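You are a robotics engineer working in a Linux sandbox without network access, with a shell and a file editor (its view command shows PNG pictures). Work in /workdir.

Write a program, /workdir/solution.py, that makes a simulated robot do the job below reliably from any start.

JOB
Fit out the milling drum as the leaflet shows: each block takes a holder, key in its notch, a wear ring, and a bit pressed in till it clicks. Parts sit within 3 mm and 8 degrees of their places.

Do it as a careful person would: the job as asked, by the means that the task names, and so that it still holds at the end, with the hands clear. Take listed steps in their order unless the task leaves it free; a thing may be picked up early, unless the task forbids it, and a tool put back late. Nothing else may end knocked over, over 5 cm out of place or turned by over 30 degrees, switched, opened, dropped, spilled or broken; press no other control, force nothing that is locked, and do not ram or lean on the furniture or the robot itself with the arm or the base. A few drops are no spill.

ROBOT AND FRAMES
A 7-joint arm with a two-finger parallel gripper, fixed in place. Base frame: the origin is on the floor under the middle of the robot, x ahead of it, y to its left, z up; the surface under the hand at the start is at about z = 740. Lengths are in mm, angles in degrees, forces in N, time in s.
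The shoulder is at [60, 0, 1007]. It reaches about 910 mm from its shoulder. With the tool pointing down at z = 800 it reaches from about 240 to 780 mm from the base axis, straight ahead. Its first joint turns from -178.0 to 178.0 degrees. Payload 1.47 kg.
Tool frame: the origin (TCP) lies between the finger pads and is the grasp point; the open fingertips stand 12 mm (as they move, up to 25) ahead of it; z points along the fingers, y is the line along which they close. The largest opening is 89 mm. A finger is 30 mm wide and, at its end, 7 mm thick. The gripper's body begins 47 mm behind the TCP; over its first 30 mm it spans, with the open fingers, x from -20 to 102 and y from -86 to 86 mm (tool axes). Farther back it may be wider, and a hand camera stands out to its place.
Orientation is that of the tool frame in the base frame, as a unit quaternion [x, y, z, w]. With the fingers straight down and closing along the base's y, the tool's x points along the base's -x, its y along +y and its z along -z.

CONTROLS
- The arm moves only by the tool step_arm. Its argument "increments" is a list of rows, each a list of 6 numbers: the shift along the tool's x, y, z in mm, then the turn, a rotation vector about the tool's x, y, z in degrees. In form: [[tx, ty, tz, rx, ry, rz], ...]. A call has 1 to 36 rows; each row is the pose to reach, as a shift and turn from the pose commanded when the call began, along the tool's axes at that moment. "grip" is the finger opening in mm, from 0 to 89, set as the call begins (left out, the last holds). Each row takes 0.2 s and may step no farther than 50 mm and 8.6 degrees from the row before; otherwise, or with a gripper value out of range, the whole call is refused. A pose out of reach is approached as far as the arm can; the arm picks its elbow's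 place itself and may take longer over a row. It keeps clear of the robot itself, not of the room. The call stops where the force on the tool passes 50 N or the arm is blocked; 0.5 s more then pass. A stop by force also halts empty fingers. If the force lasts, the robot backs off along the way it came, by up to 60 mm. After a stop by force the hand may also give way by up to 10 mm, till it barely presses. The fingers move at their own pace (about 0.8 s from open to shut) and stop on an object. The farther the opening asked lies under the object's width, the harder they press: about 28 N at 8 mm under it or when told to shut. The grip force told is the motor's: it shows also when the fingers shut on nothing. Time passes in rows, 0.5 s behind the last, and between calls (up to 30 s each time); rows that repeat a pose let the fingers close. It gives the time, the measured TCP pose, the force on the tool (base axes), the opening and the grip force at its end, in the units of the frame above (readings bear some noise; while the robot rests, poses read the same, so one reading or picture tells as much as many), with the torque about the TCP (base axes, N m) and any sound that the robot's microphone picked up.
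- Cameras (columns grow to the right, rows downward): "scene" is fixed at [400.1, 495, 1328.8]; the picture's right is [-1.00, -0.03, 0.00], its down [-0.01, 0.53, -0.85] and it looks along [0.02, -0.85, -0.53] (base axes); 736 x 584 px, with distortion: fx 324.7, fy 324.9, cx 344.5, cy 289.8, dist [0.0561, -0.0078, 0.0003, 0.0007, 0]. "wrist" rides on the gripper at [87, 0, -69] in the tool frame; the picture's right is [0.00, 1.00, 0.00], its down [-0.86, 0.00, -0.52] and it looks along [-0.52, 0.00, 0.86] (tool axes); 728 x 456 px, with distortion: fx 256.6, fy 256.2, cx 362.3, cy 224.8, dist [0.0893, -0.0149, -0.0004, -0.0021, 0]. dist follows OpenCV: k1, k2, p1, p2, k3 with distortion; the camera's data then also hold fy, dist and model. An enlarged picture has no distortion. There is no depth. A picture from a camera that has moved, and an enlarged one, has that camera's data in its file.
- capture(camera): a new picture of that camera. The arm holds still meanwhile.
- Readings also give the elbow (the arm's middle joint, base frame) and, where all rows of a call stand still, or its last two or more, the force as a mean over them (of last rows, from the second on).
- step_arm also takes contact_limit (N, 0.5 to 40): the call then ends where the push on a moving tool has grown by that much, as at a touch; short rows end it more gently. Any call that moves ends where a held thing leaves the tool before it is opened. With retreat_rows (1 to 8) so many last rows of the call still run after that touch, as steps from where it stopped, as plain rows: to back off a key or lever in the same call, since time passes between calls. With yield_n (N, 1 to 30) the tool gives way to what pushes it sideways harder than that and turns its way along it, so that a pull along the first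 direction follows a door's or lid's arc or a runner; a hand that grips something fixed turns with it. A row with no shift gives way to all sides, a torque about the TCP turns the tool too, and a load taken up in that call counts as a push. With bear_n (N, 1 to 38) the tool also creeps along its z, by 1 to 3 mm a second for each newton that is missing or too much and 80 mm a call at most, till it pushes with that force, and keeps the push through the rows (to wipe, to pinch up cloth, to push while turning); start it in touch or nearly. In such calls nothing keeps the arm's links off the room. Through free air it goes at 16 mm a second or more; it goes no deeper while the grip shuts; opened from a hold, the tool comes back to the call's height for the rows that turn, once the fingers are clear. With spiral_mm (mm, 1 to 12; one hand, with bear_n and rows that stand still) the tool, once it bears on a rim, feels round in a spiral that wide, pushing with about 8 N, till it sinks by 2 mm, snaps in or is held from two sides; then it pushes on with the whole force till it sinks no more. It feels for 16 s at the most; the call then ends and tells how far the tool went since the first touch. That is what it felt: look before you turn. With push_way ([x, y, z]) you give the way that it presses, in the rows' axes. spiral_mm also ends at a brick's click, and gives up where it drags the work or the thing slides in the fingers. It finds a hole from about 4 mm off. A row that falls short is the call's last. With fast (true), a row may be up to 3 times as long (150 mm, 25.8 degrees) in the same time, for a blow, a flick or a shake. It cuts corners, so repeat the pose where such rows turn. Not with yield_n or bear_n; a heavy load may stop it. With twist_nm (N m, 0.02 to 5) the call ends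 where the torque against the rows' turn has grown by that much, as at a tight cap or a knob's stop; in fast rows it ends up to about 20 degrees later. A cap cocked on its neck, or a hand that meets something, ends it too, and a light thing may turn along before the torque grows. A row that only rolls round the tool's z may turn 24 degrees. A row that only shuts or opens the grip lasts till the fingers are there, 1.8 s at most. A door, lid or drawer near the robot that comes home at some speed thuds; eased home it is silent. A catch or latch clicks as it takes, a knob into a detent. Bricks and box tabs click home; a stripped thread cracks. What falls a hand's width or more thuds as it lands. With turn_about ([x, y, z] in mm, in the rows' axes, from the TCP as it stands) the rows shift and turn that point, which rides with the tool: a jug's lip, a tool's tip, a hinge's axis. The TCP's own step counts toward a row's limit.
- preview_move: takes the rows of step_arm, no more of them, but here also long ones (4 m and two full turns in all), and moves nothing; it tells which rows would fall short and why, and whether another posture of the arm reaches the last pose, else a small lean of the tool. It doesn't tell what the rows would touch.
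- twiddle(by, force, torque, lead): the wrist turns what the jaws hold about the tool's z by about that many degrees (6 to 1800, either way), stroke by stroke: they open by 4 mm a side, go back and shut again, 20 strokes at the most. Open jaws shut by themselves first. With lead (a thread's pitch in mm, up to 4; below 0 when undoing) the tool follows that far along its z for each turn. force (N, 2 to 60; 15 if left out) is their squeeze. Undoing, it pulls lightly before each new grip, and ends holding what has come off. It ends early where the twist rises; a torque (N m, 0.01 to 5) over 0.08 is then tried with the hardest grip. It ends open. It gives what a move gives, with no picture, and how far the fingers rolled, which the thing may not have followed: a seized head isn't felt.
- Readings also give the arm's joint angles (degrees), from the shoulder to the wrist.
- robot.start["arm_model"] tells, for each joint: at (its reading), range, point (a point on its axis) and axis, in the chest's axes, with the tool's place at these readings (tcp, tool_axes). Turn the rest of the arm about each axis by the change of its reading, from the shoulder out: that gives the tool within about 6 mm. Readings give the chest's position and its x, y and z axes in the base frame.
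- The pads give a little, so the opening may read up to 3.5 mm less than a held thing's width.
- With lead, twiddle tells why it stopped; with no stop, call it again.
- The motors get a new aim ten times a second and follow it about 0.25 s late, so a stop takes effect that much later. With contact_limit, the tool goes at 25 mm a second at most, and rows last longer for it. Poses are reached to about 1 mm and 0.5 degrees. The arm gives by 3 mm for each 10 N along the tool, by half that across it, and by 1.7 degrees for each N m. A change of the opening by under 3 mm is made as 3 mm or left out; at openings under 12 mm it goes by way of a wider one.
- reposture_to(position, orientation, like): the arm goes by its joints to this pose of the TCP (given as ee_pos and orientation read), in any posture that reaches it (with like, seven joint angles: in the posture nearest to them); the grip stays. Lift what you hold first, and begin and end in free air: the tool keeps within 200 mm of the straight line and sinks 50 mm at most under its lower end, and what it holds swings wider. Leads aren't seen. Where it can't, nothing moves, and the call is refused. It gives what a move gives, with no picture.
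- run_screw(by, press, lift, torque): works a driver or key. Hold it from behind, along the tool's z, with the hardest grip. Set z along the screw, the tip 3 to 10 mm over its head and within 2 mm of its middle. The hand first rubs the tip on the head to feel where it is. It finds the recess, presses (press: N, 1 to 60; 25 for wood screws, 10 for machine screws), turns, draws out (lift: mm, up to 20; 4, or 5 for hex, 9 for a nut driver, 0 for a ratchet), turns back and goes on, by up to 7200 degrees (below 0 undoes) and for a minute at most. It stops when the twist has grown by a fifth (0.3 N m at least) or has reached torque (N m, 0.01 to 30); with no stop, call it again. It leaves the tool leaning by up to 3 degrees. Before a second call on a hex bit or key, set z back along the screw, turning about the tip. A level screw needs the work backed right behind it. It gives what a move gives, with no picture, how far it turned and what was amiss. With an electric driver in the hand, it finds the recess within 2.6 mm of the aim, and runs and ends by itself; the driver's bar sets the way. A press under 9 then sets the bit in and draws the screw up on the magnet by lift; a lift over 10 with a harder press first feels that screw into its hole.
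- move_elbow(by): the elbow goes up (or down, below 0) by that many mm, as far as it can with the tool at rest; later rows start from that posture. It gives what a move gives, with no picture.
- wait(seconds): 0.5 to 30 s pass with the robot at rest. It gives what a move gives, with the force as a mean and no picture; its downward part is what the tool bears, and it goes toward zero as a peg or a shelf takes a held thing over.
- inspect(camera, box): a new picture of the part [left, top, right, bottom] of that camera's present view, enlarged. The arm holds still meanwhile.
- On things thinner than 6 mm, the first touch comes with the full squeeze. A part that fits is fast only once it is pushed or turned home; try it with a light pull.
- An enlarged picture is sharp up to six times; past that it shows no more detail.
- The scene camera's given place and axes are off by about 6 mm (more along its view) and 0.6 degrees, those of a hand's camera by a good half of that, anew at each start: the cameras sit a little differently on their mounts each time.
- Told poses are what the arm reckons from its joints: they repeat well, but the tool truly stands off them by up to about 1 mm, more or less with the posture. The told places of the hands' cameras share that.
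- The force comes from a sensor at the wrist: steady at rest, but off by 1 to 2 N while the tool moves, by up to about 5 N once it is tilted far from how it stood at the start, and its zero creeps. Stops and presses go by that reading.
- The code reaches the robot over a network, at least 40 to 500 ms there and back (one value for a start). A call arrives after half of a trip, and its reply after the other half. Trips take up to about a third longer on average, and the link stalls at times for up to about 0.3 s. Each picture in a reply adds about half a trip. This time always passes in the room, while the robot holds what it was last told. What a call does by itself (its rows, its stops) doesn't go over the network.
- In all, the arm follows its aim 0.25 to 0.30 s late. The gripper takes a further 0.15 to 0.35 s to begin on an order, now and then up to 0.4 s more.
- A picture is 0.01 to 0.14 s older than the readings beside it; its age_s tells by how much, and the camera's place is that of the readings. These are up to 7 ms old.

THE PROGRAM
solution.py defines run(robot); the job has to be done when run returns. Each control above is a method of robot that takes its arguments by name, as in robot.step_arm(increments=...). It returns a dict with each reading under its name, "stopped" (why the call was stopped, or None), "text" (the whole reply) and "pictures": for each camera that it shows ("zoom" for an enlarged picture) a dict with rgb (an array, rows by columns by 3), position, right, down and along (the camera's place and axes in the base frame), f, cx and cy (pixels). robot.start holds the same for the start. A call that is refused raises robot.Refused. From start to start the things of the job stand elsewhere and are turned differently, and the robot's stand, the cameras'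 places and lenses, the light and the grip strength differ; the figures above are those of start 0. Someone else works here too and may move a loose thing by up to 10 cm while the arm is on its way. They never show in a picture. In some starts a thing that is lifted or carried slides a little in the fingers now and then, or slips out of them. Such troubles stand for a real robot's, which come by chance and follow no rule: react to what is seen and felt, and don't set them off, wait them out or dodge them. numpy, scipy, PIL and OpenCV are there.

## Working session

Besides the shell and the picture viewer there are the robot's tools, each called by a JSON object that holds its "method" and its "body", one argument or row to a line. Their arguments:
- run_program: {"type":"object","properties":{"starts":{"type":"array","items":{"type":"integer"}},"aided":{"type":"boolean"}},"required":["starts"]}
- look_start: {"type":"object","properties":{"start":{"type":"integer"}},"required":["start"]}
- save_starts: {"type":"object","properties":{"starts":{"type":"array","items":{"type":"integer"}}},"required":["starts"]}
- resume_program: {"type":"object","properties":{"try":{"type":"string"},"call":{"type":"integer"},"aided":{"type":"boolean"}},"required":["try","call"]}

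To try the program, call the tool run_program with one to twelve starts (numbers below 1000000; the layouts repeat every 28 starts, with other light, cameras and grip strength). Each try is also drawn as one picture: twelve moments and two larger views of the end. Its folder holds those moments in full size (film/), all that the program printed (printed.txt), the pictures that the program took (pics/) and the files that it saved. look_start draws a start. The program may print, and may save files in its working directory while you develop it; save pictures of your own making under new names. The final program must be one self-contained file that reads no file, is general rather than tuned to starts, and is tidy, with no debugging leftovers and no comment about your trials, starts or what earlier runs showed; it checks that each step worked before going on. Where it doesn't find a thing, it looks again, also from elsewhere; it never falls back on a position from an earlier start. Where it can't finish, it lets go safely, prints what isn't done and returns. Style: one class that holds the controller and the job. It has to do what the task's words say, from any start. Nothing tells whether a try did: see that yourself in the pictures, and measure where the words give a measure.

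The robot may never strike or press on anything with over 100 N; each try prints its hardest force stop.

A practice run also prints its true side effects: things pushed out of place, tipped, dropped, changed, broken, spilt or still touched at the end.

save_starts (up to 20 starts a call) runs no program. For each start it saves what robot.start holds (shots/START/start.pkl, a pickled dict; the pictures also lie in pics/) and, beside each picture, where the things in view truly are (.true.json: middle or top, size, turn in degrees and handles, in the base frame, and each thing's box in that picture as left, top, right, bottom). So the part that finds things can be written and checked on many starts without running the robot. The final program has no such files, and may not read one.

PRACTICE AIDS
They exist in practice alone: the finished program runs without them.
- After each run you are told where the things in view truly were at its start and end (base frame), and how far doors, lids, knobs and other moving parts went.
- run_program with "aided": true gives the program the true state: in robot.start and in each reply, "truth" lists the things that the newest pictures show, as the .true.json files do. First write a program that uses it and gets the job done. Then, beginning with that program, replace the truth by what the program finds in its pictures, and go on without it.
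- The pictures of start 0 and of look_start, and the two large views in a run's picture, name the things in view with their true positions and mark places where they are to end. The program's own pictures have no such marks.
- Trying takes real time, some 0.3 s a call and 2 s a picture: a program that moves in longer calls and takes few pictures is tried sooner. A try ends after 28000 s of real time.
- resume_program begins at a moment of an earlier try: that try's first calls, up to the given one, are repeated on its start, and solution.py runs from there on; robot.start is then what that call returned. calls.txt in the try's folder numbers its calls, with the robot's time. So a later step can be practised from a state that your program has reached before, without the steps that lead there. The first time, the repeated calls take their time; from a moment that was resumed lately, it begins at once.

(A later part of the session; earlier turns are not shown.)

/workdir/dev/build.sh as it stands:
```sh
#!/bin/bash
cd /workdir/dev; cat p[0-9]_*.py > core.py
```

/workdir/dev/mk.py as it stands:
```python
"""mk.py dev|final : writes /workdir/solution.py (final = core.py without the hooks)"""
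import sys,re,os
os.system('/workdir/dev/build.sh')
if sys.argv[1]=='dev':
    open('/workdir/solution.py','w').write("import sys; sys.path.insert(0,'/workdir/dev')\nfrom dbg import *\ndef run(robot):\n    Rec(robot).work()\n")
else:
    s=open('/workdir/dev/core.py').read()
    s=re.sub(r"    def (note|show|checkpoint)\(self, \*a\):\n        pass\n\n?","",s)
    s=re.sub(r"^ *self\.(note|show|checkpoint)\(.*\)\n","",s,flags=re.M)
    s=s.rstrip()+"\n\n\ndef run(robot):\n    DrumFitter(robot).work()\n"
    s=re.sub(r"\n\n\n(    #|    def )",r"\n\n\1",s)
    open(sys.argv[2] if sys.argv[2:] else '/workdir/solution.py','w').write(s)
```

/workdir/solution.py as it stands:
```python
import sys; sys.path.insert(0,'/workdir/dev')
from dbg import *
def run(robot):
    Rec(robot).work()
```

```bash
cd /workdir/dev; cat p7_hand.py
```

```text
    # ------------------------------------------------------------ looking at one part

    @staticmethod
    def middle(thing):
        return apply(thing.pose, Z * MIDDLE[thing.kind])

    def refit(self, thing, views, reaches=(4, 3, 2, 1.5, 1), stiffness=0.0):
        """Refines a part's pose in these pictures; returns how well they bear it out."""
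        model = self.model(thing.kind, self.middle(thing), thing, keyed=thing.keyed)
        T = self.fit(thing.pose, model, views, reaches, stiffness + np.r_[np.zeros(5), not thing.keyed])
        mark = self.agreement(T, model, views)
        self.note('refit', thing.kind, mark, inverse(thing.pose) @ T)
        if mark > SURE:
            thing.pose = self.settled(thing.kind, T)
        return mark

    def examine(self, thing):
        """Looks closely at a loose part for its exact pose, and for a holder's key."""
        kind, spot = thing.kind, self.middle(thing)
        on_rim = kind == 'ring' and thing.pose[2, 2] < 0.8
        views = self.close_look(spot, 3 if kind == 'holder' else 2,
                                facing=thing.pose[:3, 2] if on_rim else None)
        thing.keyed = False
        if self.refit(thing, views) < GOOD:
            model = self.model(kind, spot, thing)
            T, mark = (self.any_ring(spot, model, views) if kind == 'ring'
                       else self.second_thoughts(kind, thing.pose, model, views))
            self.note('second thoughts', mark, inverse(thing.pose) @ T)
            showing = sum(self.agreement(T, model, [view]) > FAINT for view in views)
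            if mark < SURE or showing < 2 or self.clashes(kind, T, thing):
                self.refuted[kind].append(spot)
                raise Lost(f"the {kind} isn't where it was", thing)
            thing.pose = self.settled(kind, T)
        if thing.kind == 'holder':
            for _ in range(3):
                self.find_key(thing, views)
                guess = thing.pose[:3, 0]
                views += self.close_look(self.middle(thing), 1, facing=guess + 0.5 * Z)
                if self.refit(thing, views[-1:], (1,), 1e3) < FAINT:
                    raise Lost("the holder isn't where it was", thing)
                lead = self.find_key(thing, views)
                self.note('key', lead, angle(guess, thing.pose[:3, 0]))
                if lead > 5 and angle(guess, thing.pose[:3, 0]) < 45:
                    break
            else:
                raise Lost("couldn't make out the holder's key", thing)
            thing.keyed = True
            self.refit(thing, views, (2, 1.5, 1, 1))
        thing.examined, thing.mark = True, 1.0

    def look_in_hand(self, view):
        """Measures how the part sits in the fingers; returns how far it has slid or turned."""
        thing = self.held
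        T = self.tool @ thing.in_hand
        closing = self.tool[:3, :3] @ (0.01, 1, 0)
        start = frame(apply(T, Z * MIDDLE[thing.kind]), T[:3, 2], np.cross(closing, T[:3, 2]))
        inner = inverse(start) @ T
        whole = self.model(thing.kind, start[:3, 3], thing, keyed=thing.keyed)

        def model(F, view):
            return whole(F @ inner, view)

        reaches, stiffness = (3, 2, 1.5, 1, 0.7, 0.7), [0.1, 0.3, 0.1, 3, 0.05, 0.3]
        F, mark = self.best_fit(start @ pose(np.outer((0, -5, 5), Z)), model, [view], reaches, stiffness)
        for pitches in (np.arange(-30, 31, 10), np.outer(np.arange(40, 131, 10), (1, -1)).ravel()):
            if mark < GOOD + 0.05:
                starts = [pose(self.tool[:3, :3] @ (x, 0, z)) @ start @ spin(Y, pitch)
                          for x, z, pitch in product((-12, -6, 0, 6, 12), (-6, 0, 6, 12, 18), pitches)]
                F, mark = max((F, mark), self.best_fit(starts, model, [view], (4,) + reaches, stiffness),
                              key=lambda found: found[1])
        slide = inverse(start) @ F
        self.note('in hand', mark, slide)
        self.show(view, model(F, view))
        if mark < SURE + 0.08:
            raise Trouble(f"couldn't make out the {thing.kind} in the fingers")
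        thing.in_hand = inverse(self.tool) @ F @ inner
        return max(np.linalg.norm(slide[:3, 3]), np.linalg.norm(turn_of(slide)))

    def locate_block(self, block, views, parts=()):
        """The shift by which a block shows off its reckoned place, going by these parts on it or
        else by its face; how well the pictures bear that out; and by how many edges."""
        face = self.drum @ BLOCKS[block]
        marks = [(self.model(t.kind, face[:3, 3], t), inverse(face) @ t.pose) for t in parts]
        hiding = [s for t in self.things if t is self.held or t.block is not None and not parts
                  for s in placed(self.tool @ t.in_hand if t is self.held else t.pose,
                                  SHAPES[t.kind] + SHAPES['key'] * t.keyed)]

        def model(F, view):
            edges = np.vstack([whole(F @ inner, view) for whole, inner in marks]
                              or [self.drum_edges(F @ inverse(BLOCKS[block]), view)])
            edges = edges[np.linalg.norm(edges[:, :3] - F[:3, 3], axis=1) < 70]
            return edges[self.in_sight(view, edges[:, :3], hiding, -0.5)]

        stiffness = [0.5, 0.5, 3 if len(views) == 1 else 0.5, 300, 300, 300]
        F = self.fit(face, model, views, (3, 2, 1.5, 1, 0.7), stiffness)
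        mark, count = self.agreement(F, model, views), sum(len(model(F, view)) for view in views)
        self.note('seat', mark, inverse(face) @ F, count)
        self.show(views[0], model(F, views[0]))
        return F @ inverse(face) if mark > SURE else np.eye(4), mark, count

    def look_at_seat(self, view, block):
        """The shift by which the place for the held part lies off its reckoned place."""
        below = [t for t in self.things if t.block == block]
        shift, mark, count = self.locate_block(block, [view], below)
        if below and mark < SURE + 0.03 and count > 35 and not self.setbacks[self.held.kind][block]:
            self.sound_up_to = None
            raise Trouble("the block doesn't look as it should")
        return shift

    def show(self, *a):
        pass

    # ------------------------------------------------------------ taking and putting down

    def spare_opening(self, tool, way, width, solids):
        """The widest opening round a part of this width that the things beside it allow."""
        path = pose(np.outer([0, 12, 30], way)) @ tool
        for opening in (width + 24, width + 18, width + 13):
            points = self.hand_points(opening)
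            if min(gap(apply(path, points), solids).min() - 3,
                   apply(tool, points)[:, 2].min() - self.bench - 1) > 0:
                return opening
        return width + 8

    def approach(self, plan, way):
        """Takes the hand to 55 mm short of the plan's grip, and returns that grip's present pose."""
        thing = plan.thing
        goal = thing.pose @ plan.grip
        self.travel(pose(55 * way) @ goal, then=goal)
        view = self.photograph(apply(thing.pose, SURFACE[thing.kind] * (1.6, 1.6, 1)))
        in_view = len(self.model(thing.kind, self.middle(thing), thing)(thing.pose, view)) > 25
        if in_view and self.refit(thing, [view], (3, 2, 1.5, 1), np.r_[2, 2, 2, 3, 3, 3]) < FAINT:
            self.mishaps.append(goal)
            raise Lost(f"the {thing.kind} isn't where it was", thing)
        return thing.pose @ plan.grip

    def take(self, plan):
        """Grips a part and lifts it a little."""
        thing = plan.thing
        goal = thing.pose @ plan.grip
        way = self.way_out(goal, plan.width, self.obstacles(thing))
        opening = self.spare_opening(goal, way, plan.width, self.obstacles(thing))
        self.set_grip(opening)
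        goal = self.approach(plan, way)
        self.follow([pose(40 * way) @ goal, goal], 5, contact_limit=4)
        self.note('down', inverse(goal) @ self.tool, self.reply['stopped'])
        arrived, thing.examined = self.offset(goal) < 2.5, False
        if arrived:
            self.set_grip(0)
            self.note('grip', self.opening, plan.width, self.reply['force'])
        if not arrived or not (-1.6 if thing.keyed else -4) < self.opening - plan.width < 1.5:
            self.mishaps.append(goal)
            self.set_grip(opening)
            self.follow([pose(55 * way) @ goal], 8)
            raise Trouble(f"the fingers didn't get a true hold of the {thing.kind}")
        thing.in_hand = inverse(self.tool) @ thing.pose
        thing.in_hand[1, 3] += (inverse(plan.grip) - thing.in_hand)[1] @ (0, 0, MIDDLE[thing.kind], 1)
        thing.width, self.held = self.opening, thing
        lift = self.lift()
        self.follow([pose(lift) @ self.tool], np.linalg.norm(lift) / 5.5)
        self.note('lift', self.opening, self.reply['force'], self.reply['stopped'], lift.round())

    def lift(self):
        """The shift that frees the held part: along a bore, straight up, or aslant from under a
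        ledge and away from the bench's edge."""
        T, solids = self.tool @ self.held.in_hand, self.obstacles()
        if T[2, 2] > 0.7 and gap(T[None, :3, 3], solids)[0] < -3:
            return 50 * T[:3, 2]
        ways = level(heading(self.drum[:3, 0]) + np.arange(0, 360, 45))
        shifts = np.vstack([30 * Z] + [ways * aside + Z * up for aside, up in (
            (12, 30), (30, 75), (60, 75), (95, 75), (30, 30), (55, 30), (90, 30))])
        path = pose(np.multiply.outer(np.linspace(0.2, 1, 5), shifts)) @ self.tool
        onward = pose(np.outer((20, 45), Z))[:, None] @ path[-1]
        room = self.room(np.concatenate([path, onward]), self.moving_points(), solids, 8)
        costs = (np.minimum(self.postures(path[-1], self.joints)[1], 6) + np.linalg.norm(shifts, axis=1) / 60
                 + 2 * np.maximum(0, 2 - room[:5].min(0)) + np.maximum(0, 1 - room[5:].min(0)) / 2
                 + np.maximum(0, 140 - self.inland(self.middle(self.held) + shifts)) / 25)
        return shifts[costs.argmin()]

    def let_go(self, way):
        """Opens the fingers and draws the hand back."""
        thing, self.held = self.held, None
        thing.pose = self.tool @ thing.in_hand
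        self.set_grip(self.spare_opening(self.tool, way, self.opening + 2, self.obstacles(thing)))
        self.follow([pose(way * 55) @ self.tool], 10)

    def view_of_held(self, *more):
        thing = self.held
        return self.photograph(np.vstack([apply(self.tool @ thing.in_hand, (
            SURFACE[thing.kind] * (1.3, 1.3, 1.15) - 8 * Z)), *more]))

    def lower(self, goal):
        """Lowers the held part till it rests on something, and leaves it there."""
        self.follow([goal], 2, contact_limit=3)
        self.note('lowered', inverse(goal) @ self.tool, self.reply['stopped'])
        self.let_go(self.way_out(self.tool, self.opening, self.obstacles()))

    def put_down(self, plan):
        """Puts the held part down on the bench."""
        thing = self.held
        for _ in range(3):
            self.travel(pose(Z * 30) @ plan.goal @ inverse(thing.in_hand), then=plan.goal @ plan.grip)
            if self.look_in_hand(self.view_of_held()) < 10:
                goal = plan.goal @ inverse(thing.in_hand)
                self.follow([pose(Z * 12) @ goal], 10)
                return self.lower(pose(Z * -4) @ goal)
            self.follow([pose(Z * 40) @ self.tool], 10)
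            plan = self.put_down_plan()
            if plan.cost == np.inf:
                break
        raise Trouble(f'the {thing.kind} turned in the fingers')

    def shove(self, plan):
        """Pushes or rolls a part over the bench with the shut fingers."""
        thing = plan.thing
        self.set_grip(0)
        goal = self.approach(plan, Z)
        self.follow([pose(Z * 35) @ goal, goal], 4, contact_limit=3)
        self.note('down', inverse(goal) @ self.tool, self.reply['stopped'])
        arrived, stroke = self.offset(goal) < 2.5, pose(plan.way * plan.stroke)
        if arrived and plan.act == 'roll':
            bearing = dict(bear_n=4, push_way=(-self.tool[2, :3]).tolist())
            self.follow([self.tool] * 4, **bearing)
            self.note('bears', (self.tool - goal)[:3, 3], self.reply['force'])
            self.follow([stroke @ self.tool], 1.5, **bearing)
        elif arrived:
            # A bit rolls on at the speed it was pushed with.
            self.follow([stroke @ goal], 1.2 if thing.kind == 'bit' else 3, contact_limit=7)
        self.note('shoved', (self.tool - goal)[:3, 3].round(), self.reply['force'], self.reply['stopped'])
        share = np.clip((self.tool - goal)[:3, 3] @ plan.way / plan.stroke, 0, 1)
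        if share * plan.stroke < 15:
            self.mishaps.append(goal)
        thing.pose, thing.examined = pose(plan.way * plan.length * share) @ thing.pose, False
        back = pose(plan.way * -2.5 * (arrived and plan.act == 'shove')) @ self.tool
        self.follow([back, pose(Z * 55) @ back], 8)

    # ------------------------------------------------------------ fitting

    def held_at(self, seat, height, roll=0.0):
        """The tool pose that has the held part this far out of its seat."""
        return seat @ pose(Z * height, Z * roll) @ inverse(self.held.in_hand)

    def short_of(self, seat):
        """How far the held part still stands out of its seat."""
        return (inverse(seat) @ self.tool @ self.held.in_hand)[2, 3]

    def line_up(self, seat, block):
        """Brings the held part just before its seat; returns the seat as measured there."""
        thing, hover = self.held, TRAVEL[self.held.kind] + 16
        for _ in range(3):
            self.travel(self.held_at(seat, hover),
                        then=self.held_at(seat, overhang(thing.kind, inverse(thing.in_hand))))
            view = self.view_of_held(apply(seat, barrel((32, TRAVEL[thing.kind]))))
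            slid = self.look_in_hand(view)
            if thing.keyed and abs(self.opening - thing.width) > 1.5:
                raise Trouble('the holder rolled in the fingers')
            if slid < 4.5:
                return self.look_at_seat(view, block) @ seat
            seats, costs = self.fittings(thing, block, inverse(thing.in_hand)[None],
                                         np.array([self.opening]))
            if costs[0] == np.inf:
                break
            seat = seats[0]
        raise Trouble(f'the {thing.kind} slid too far in the fingers')

    def slide_in(self, seat):
        """Slides the held part into its seat by feel; returns whether it is safe to let go of."""
        kind = self.held.kind
        entry, end = TRAVEL[kind], overhang(kind, inverse(self.held.in_hand)) - 3
        self.follow([self.held_at(seat, entry + 7)], 5)
        met = self.follow([self.held_at(seat, end)], 1.5, contact_limit=7)
        self.note('in', inverse(seat) @ self.tool @ self.held.in_hand, self.reply['force'])
        if met and self.short_of(seat) > entry - 3.5:
            way = -seat[:3, 2] @ self.tool[:3, :3]
            self.read(self.robot.step_arm(increments=[[0.0] * 6], bear_n=8, spiral_mm=5,
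                                          push_way=way.tolist()))
            self.note('spiral', inverse(seat) @ self.tool @ self.held.in_hand, self.reply['stopped'])
            seat = seat @ pose((inverse(seat) @ self.tool @ self.held.in_hand)[:3, 3] * (1, 1, 0))
            if self.short_of(seat) > entry - 3.5:
                return False
        if kind == 'bit':
            met = self.follow([self.held_at(seat, end - 4)], 1.2, contact_limit=26, yield_n=2) or met
            self.note('push', inverse(seat) @ self.tool @ self.held.in_hand, end + 3, self.reply['force'], self.clicked())
            return bool(met or self.clicked()) and self.short_of(seat) < RETAINED + 2
        if self.short_of(seat) > 1.5:
            self.follow([self.held_at(seat, end)], 1.5, contact_limit=12, yield_n=2)
            self.note('on', inverse(seat) @ self.tool @ self.held.in_hand, self.reply['force'])
        rest = self.short_of(seat)
        if kind == 'holder' and 5 < rest < 16:
            # The key rests on the block's face: feel to both sides for the notch.
            for roll in np.outer(np.arange(3, 25, 3), (1, -1)).ravel():
                self.follow([self.held_at(seat, rest + 3, roll)], 2)
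                self.follow([self.held_at(seat, end, roll)], 1.5, contact_limit=6)
                self.note('notch', roll, self.short_of(seat))
                if self.short_of(seat) < rest - 3:
                    self.follow([self.held_at(seat, end, roll)], 1.5, contact_limit=10, yield_n=2)
                    break
        return self.short_of(seat) < min(5, entry / 2)

    def clicked(self):
        return any(word in ' '.join(self.sounds) for word in ('snap', 'click'))

    def fit_held(self, plan, block):
        """Puts the held part into its seat and lets go of it."""
        thing, axis = self.held, plan.goal[:3, 2]
        try:
            for _ in range(3):
                seat = self.line_up(plan.goal, block)
                self.sounds.clear()
                if self.slide_in(seat):
                    break
                self.follow([pose(axis * (TRAVEL[thing.kind] + 16 - self.short_of(seat))) @ self.tool], 5)
            else:
                raise Trouble(f"the {thing.kind} wouldn't go into its seat")
        except Lost:
            if np.linalg.norm((thing.pose - plan.goal)[:3, 3]) > 110:
                raise
            self.set_grip(50)
            self.follow([pose(axis * 55) @ self.tool], 10)
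            thing.block, thing.home, self.sound_up_to = block, False, None
            return self.check_fitted([thing])
        self.let_go(axis)
        thing.block, thing.clicked = block, self.clicked()
        thing.home = thing.kind != 'bit'
        view = self.photograph(apply(thing.pose, SURFACE[thing.kind] * (1.5, 1.5, 1)))
        if self.refit(thing, [view], (3, 2, 1.5, 1), np.r_[1, 1, 2, 1, 1, 1]) < SURE:
            self.check_fitted([thing])
        elif thing.home:
            thing.pose = plan.goal

    def bear_down(self, start, goal, axis, clicked):
        """Presses along an axis till the click. A side load would jam a bit, and the arm gives way
        aslant, so each short step also steers: till the click by the load, then over the goal."""
        self.follow([pose(3 * axis) @ start], 4)
        unloaded, aim, relief = np.array(self.reply['force']), self.tool[:3, 3], 0
        for _ in range(30):
            load, clicked = self.reply['force'] - unloaded, clicked or self.clicked()
            push, short = load @ axis, (self.tool - goal)[:3, 3] @ axis
            relief = 0 if clicked else relief + (load - push * axis) / 8
            miss = ((goal if push > 4 else start) - self.tool)[:3, 3] + relief
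            aside = miss - (miss @ axis) * axis
            seated = clicked and push > 10
            self.note('bear', push, short, aside @ self.drum[:3, :3], (load - push * axis) @ self.drum[:3, :3], self.sounds[-1])
            if (seated and np.linalg.norm(aside) < 1) or push > 43 or short < -5:
                break
            step = aside / max(1, np.linalg.norm(aside) / 2)
            step -= 0 if seated else axis * min(2.5, (47 - push) / 6)
            aim = aim + step
            if self.read(self.robot.step_arm(increments=[[*step @ self.tool[:3, :3], 0, 0, 0]]))['stopped']:
                return
        uphill = unit(Z - axis * axis[2])
        self.follow([pose(self.tool[:3, 3] - aim + 1.5 * uphill) @ self.tool], 2)

    def press(self, thing):
        """Pushes a bit home with the shut fingertips till it clicks, and sets its stack upright."""
        seat = self.seat('bit', thing.block)
        axis, tip = seat[:3, 2], apply(thing.pose, Z * 97)
        # The stack sags towards the notch: the tip is led a little past upright, and the fingertips'
        # long side runs that way.
        homeward = apply(seat, (-1, 0, 97)) - tip
        rolls, leans = np.arange(0, 360, 30), np.array([0, -12, 12, -24, 24])[:, None]
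        tools = (frame(tip, axis, seat[:3, 0]) @ spin(Z, rolls) @ spin(Y, 180 + leans)
                 @ pose(-Z * fingertip(0)))
        costs = (self.rate(pose(homeward) @ tools, 0, axis, self.obstacles(thing), 25 - homeward @ axis)
                 + np.abs(leans) / 8 + 2 * np.abs(level(rolls)[:, 1]))
        start = tools.reshape(-1, 4, 4)[costs.argmin()]
        goal = pose(homeward) @ start
        self.travel(pose(25 * axis) @ start, then=goal)
        self.set_grip(0)
        self.sounds.clear()
        self.bear_down(start, goal, axis, thing.clicked)
        self.note('press', angle(start[:3, 2], -axis), self.sounds, self.reply['force'], inverse(goal) @ self.tool, homeward @ seat[:3, :3])
        thing.clicked = thing.clicked or self.clicked()
        self.follow([pose(30 * axis) @ self.tool], 8)
        if thing.clicked:
            thing.pose, thing.home = seat, True
        else:
            self.mishaps.append(goal)
            self.check_fitted([thing])
```

```bash
cd /workdir/dev; cat p8_job.py; cat s.py; cat ed.py
```

```text
    # ------------------------------------------------------------ the job

    def fitted(self, kind, block):
        return next((t for t in self.things if t.kind == kind and t.block == block), None)

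    def done(self, kind, block):
        thing = self.fitted(kind, block)
        return thing is not None and thing.home

    def check_fitted(self, things):
        """Looks closely at these parts to learn whether they sit in their seats."""
        seats = [self.seat(thing.kind, thing.block) for thing in things]
        middles = np.array([apply(seat, Z * MIDDLE[t.kind]) for t, seat in zip(things, seats)])
        faces = [apply(self.drum @ BLOCKS[thing.block], 0 * Z) for thing in things]
        views = self.close_look(np.mean([*middles, *faces], 0), 2, 45 + 30 * len(things))
        for thing, seat, middle in zip(things, seats, middles):
            model = self.model(thing.kind, middle, thing)
            starts = [thing.pose, *seat @ on_the_way_in(thing.kind)]
            T, mark = self.best_fit(starts, model, views, (3, 2.5, 2, 1.5, 1),
                                    [0.5, 0.5, 0.1, 1, 1, 1])
            if mark < GOOD and thing.kind == 'ring':
                T, mark = self.second_thoughts('ring', seat, model, views)
            T = inverse(self.locate_block(thing.block, views)[0]) @ T
            x, y, z = (apply(T, Z * MIDDLE[thing.kind]) - middle) @ seat[:3, :3]
            tilt = angle(T[:3, 2], seat[:3, 2])
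            self.note('check', thing.kind, thing.block, mark, np.round([x, y, z], 1), tilt)
            if mark < SURE or z < -5:
                raise Lost(f"the {thing.kind} isn't in its seat", thing)
            # A holder or a ring that is all the way down is centred by its seat.
            aside = np.hypot(x, y) > (2.6 if thing.kind == 'bit' else 4)
            thing.pose, thing.home = T, z < 2.2 and tilt < 5 and not aside
            if not thing.home:
                # A bit has to be pressed on: pulling at it would lift its holder out.
                thing.block = thing.block if thing.kind == 'bit' else None
                thing.examined = thing.keyed
                raise Trouble(f"the {thing.kind} doesn't sit right")

    def check_drum(self):
        """Looks over the topmost fitted part of each block, two blocks at a time."""
        for pair in ((3, 2), (1, 0)):
            stacks = [[self.fitted(kind, block) for kind in PARTS if self.fitted(kind, block)]
                      for block in pair]
            tops = [stack[-1] for stack in stacks if stack and stack[-1].home]
            if tops:
                self.check_fitted(tops)

    def look_round(self, near=None):
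        """Looks for the parts that are missing: first about this spot, then all over the bench."""
        views = [] if near is None else self.survey(near)
        if views:
            self.find_things(views)
        if not views or any(self.missing(kind) for kind in PARTS):
            views += self.survey()
            self.forget(*self.loose('leaflet', *STANDS))
            for thing in self.loose(*PARTS):
                thing.examined, best = False, self.nearest_views(views, self.middle(thing))
                if self.refit(thing, best, (3, 2, 2)) < SURE:
                    self.forget(thing)
            self.find_things(views)
            self.find_seated(views)
            self.suspect_rings(views)
        self.note('found', [self.missing(kind) for kind in PARTS])

    def advance(self, kind, block):
        """Takes the next step towards this block's part of this kind."""
        seated = self.fitted(kind, block)
        if seated:
            return self.press(seated) if kind == 'bit' else self.check_fitted([seated])
        if not self.loose(kind):
            self.look_round()
            raise Trouble(f'had to look for a {kind}')
        plan = self.choose(kind, block)
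        if not plan.thing.examined:
            return self.examine(plan.thing)
        self.note('plan', plan)
        if plan.act in ('shove', 'roll'):
            return self.shove(plan)
        self.take(plan)
        return self.fit_held(plan, block) if plan.act == 'fit' else self.put_down(plan)

    def free_hand(self):
        """Puts the held part down in the open, by feel, however it hangs in the fingers."""
        plan = self.put_down_plan()
        if plan.cost < np.inf:
            goal = plan.goal @ plan.grip
        else:
            spots = self.free_spots(self.held)
            if not spots:
                raise Trouble('found no open place on the bench')
            goal = frame(spots[0][0] + 40 * Z, -Z, spots[0][0] - self.shoulder)
        self.travel(pose(Z * 100) @ goal, self.bench + 320, goal)
        self.lower(pose(Z * (self.bench - goal[2, 3])) @ goal)

    def lay_down(self):
        """Lowers what is still held straight down, and lets go where it comes to rest."""
        if self.held is not None:
            with suppress(Lost):
                self.lower(pose(Z * (self.bench - self.tool[2, 3])) @ self.tool)

    def recover(self, trouble):
        """Gets back to an empty hand and to known places for all things."""
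        for _ in range(3):
            print(f'Setback: {trouble}.')
            try:
                if isinstance(trouble, Lost):
                    spot = self.middle(trouble.thing)
                    self.forget(trouble.thing)
                    self.look_round(spot)
                    if spot[2] > self.bench + 70:
                        self.sound_up_to = None
                elif self.held is not None:
                    self.free_hand()
                return
            except Trouble as further:
                trouble = further
        self.lay_down()

    def next_job(self):
        """The kind of part and the block that are next in the leaflet's order, if any is left."""
        for stage, kind in enumerate(PARTS):
            blocks = [block for block in range(len(BLOCKS)) if self.setbacks[kind][block] < 9
                      and not self.done(kind, block) and all(self.done(k, block) for k in PARTS[:stage])]
            if blocks:
                return kind, min(blocks, key=lambda block: self.setbacks[kind][block] // 3)
        return 'end', None

    def fit_all(self):
        """Works till the drum is done, and looks it over between stages and after a fall."""
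        for _ in range(200):
            kind, block = self.next_job()
            self.checkpoint(f'{kind} {block}')
            try:
                if self.sound_up_to != kind:
                    self.check_drum()
                    self.sound_up_to = kind
                if block is None:
                    return
                self.advance(kind, block)
            except (Trouble, self.robot.Refused) as trouble:
                if block is not None:
                    self.setbacks[kind][block] += 1
                self.recover(trouble)

    def withdraw(self):
        """Empties the hand, lifts it clear and opens it."""
        self.lay_down()
        up = self.raised(self.tool, self.bench + 340, self.joints)
        self.follow([pose(Z * 60) @ self.tool] if up is None else up[0])
        self.set_grip(89)

    def checkpoint(self, *a):
        pass

    def take_stock(self):
        """Finds the drum and all that lies about it."""
        views = self.find_drum()
        views += self.survey()
        self.adjust(views, (5, 4, 3, 2, 1.5, 1, 1))
        self.find_things(views)
        self.suspect_rings(views)
        self.note('found', [self.missing(kind) for kind in PARTS])

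    def work(self):
        try:
            self.take_stock()
            self.fit_all()
        except (Trouble, self.robot.Refused) as trouble:
            print(f'Giving up: {trouble}.')
        with suppress(Trouble, self.robot.Refused):
            self.withdraw()
        undone = [f'the {kind} of block {block + 1}' for kind in PARTS
                  for block in range(len(BLOCKS)) if not self.done(kind, block)]
        print('Not done: ' + ', '.join(undone) + '.' if undone else 'The drum is fitted out.')
"""anomaly summary: s.py RUN [start ...]"""
import sys,glob,re
import numpy as np
def nums(x): return [float(v) for v in re.findall(r'-?\d+\.?\d*',x)]
for d in sorted(glob.glob(f'/workdir/runs/{sys.argv[1]}_start*'),key=lambda d:int(d.split('start')[1])):
    if sys.argv[2:] and d.split('start')[1] not in sys.argv[2:]: continue
    print('#',d.split('/')[-1]); plan=plan0=''; st=''
    for l in open(d+'/log.txt'):
        l=re.sub(r'\[ +','[',re.sub(r' +',' ',l.rstrip())); w=l.split('] ',1)[-1]; n=nums(w); bad=False
        if l.startswith('=='): st=l.split()[2]; continue
        k=w.split()[0]
        if k=='plan': plan=plan0=l; bad=not w.startswith('plan fit') or float(re.search(r'cost (\S+)',w)[1])>7
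        elif k=='try': bad=False
        elif k=='found': bad=any(n)
        elif k=='refit': bad=n[0]<0.45 or abs(np.array(n[1:4])).max()>3
        elif k=='key': bad=len(n)==2 and (n[0]<15 or n[1]>10)
        elif k=='down': bad='None' not in w
        elif k=='grip': bad=abs(n[0]-n[1])>1.5
        elif k=='lift': bad='None' not in w or np.hypot(n[1],n[2])>4
        elif w.startswith('in hand'): bad=n[0]<0.6 or abs(np.array(n[1:])).max()>5
        elif k=='seat': bad=n[0]<0.5 or abs(np.array(n[1:4])).max()>2
        elif k=='in': bad=not(-3<n[2]<3.5 or 'bit' in plan0 and n[2]<28)
        elif k=='push': bad=False
        elif k=='bear': bad=n[0]>25
        elif k=='heard': bad=w!='heard snap'
        elif k=='press': bad=False
        elif k=='check': bad=n[1]<0.6 or abs(np.array(n[2:5])).max()>1.8
        elif k=='lowered': bad=abs(n[2])>6 or 'None' in w
        elif k=='on': bad=n[2]>3
        elif k=='notch': bad=n[1]<5
        else: bad=True
        if bad:
            if plan and plan!=l: print('   (',st,plan[:110],')')
            print(l[:150]); plan=''
def sub(f,a,b):
    s=open(f).read(); assert s.count(a)>=1,(f,a); open(f,'w').write(s.replace(a,b,1))
def between(f,a,b,new):
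    s=open(f).read(); i=s.index(a); j=s.index(b,i); open(f,'w').write(s[:i]+new+s[j:])
```

```bash
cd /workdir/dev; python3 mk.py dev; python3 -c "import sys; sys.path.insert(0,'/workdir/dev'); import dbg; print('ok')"
```

```text
ok
```

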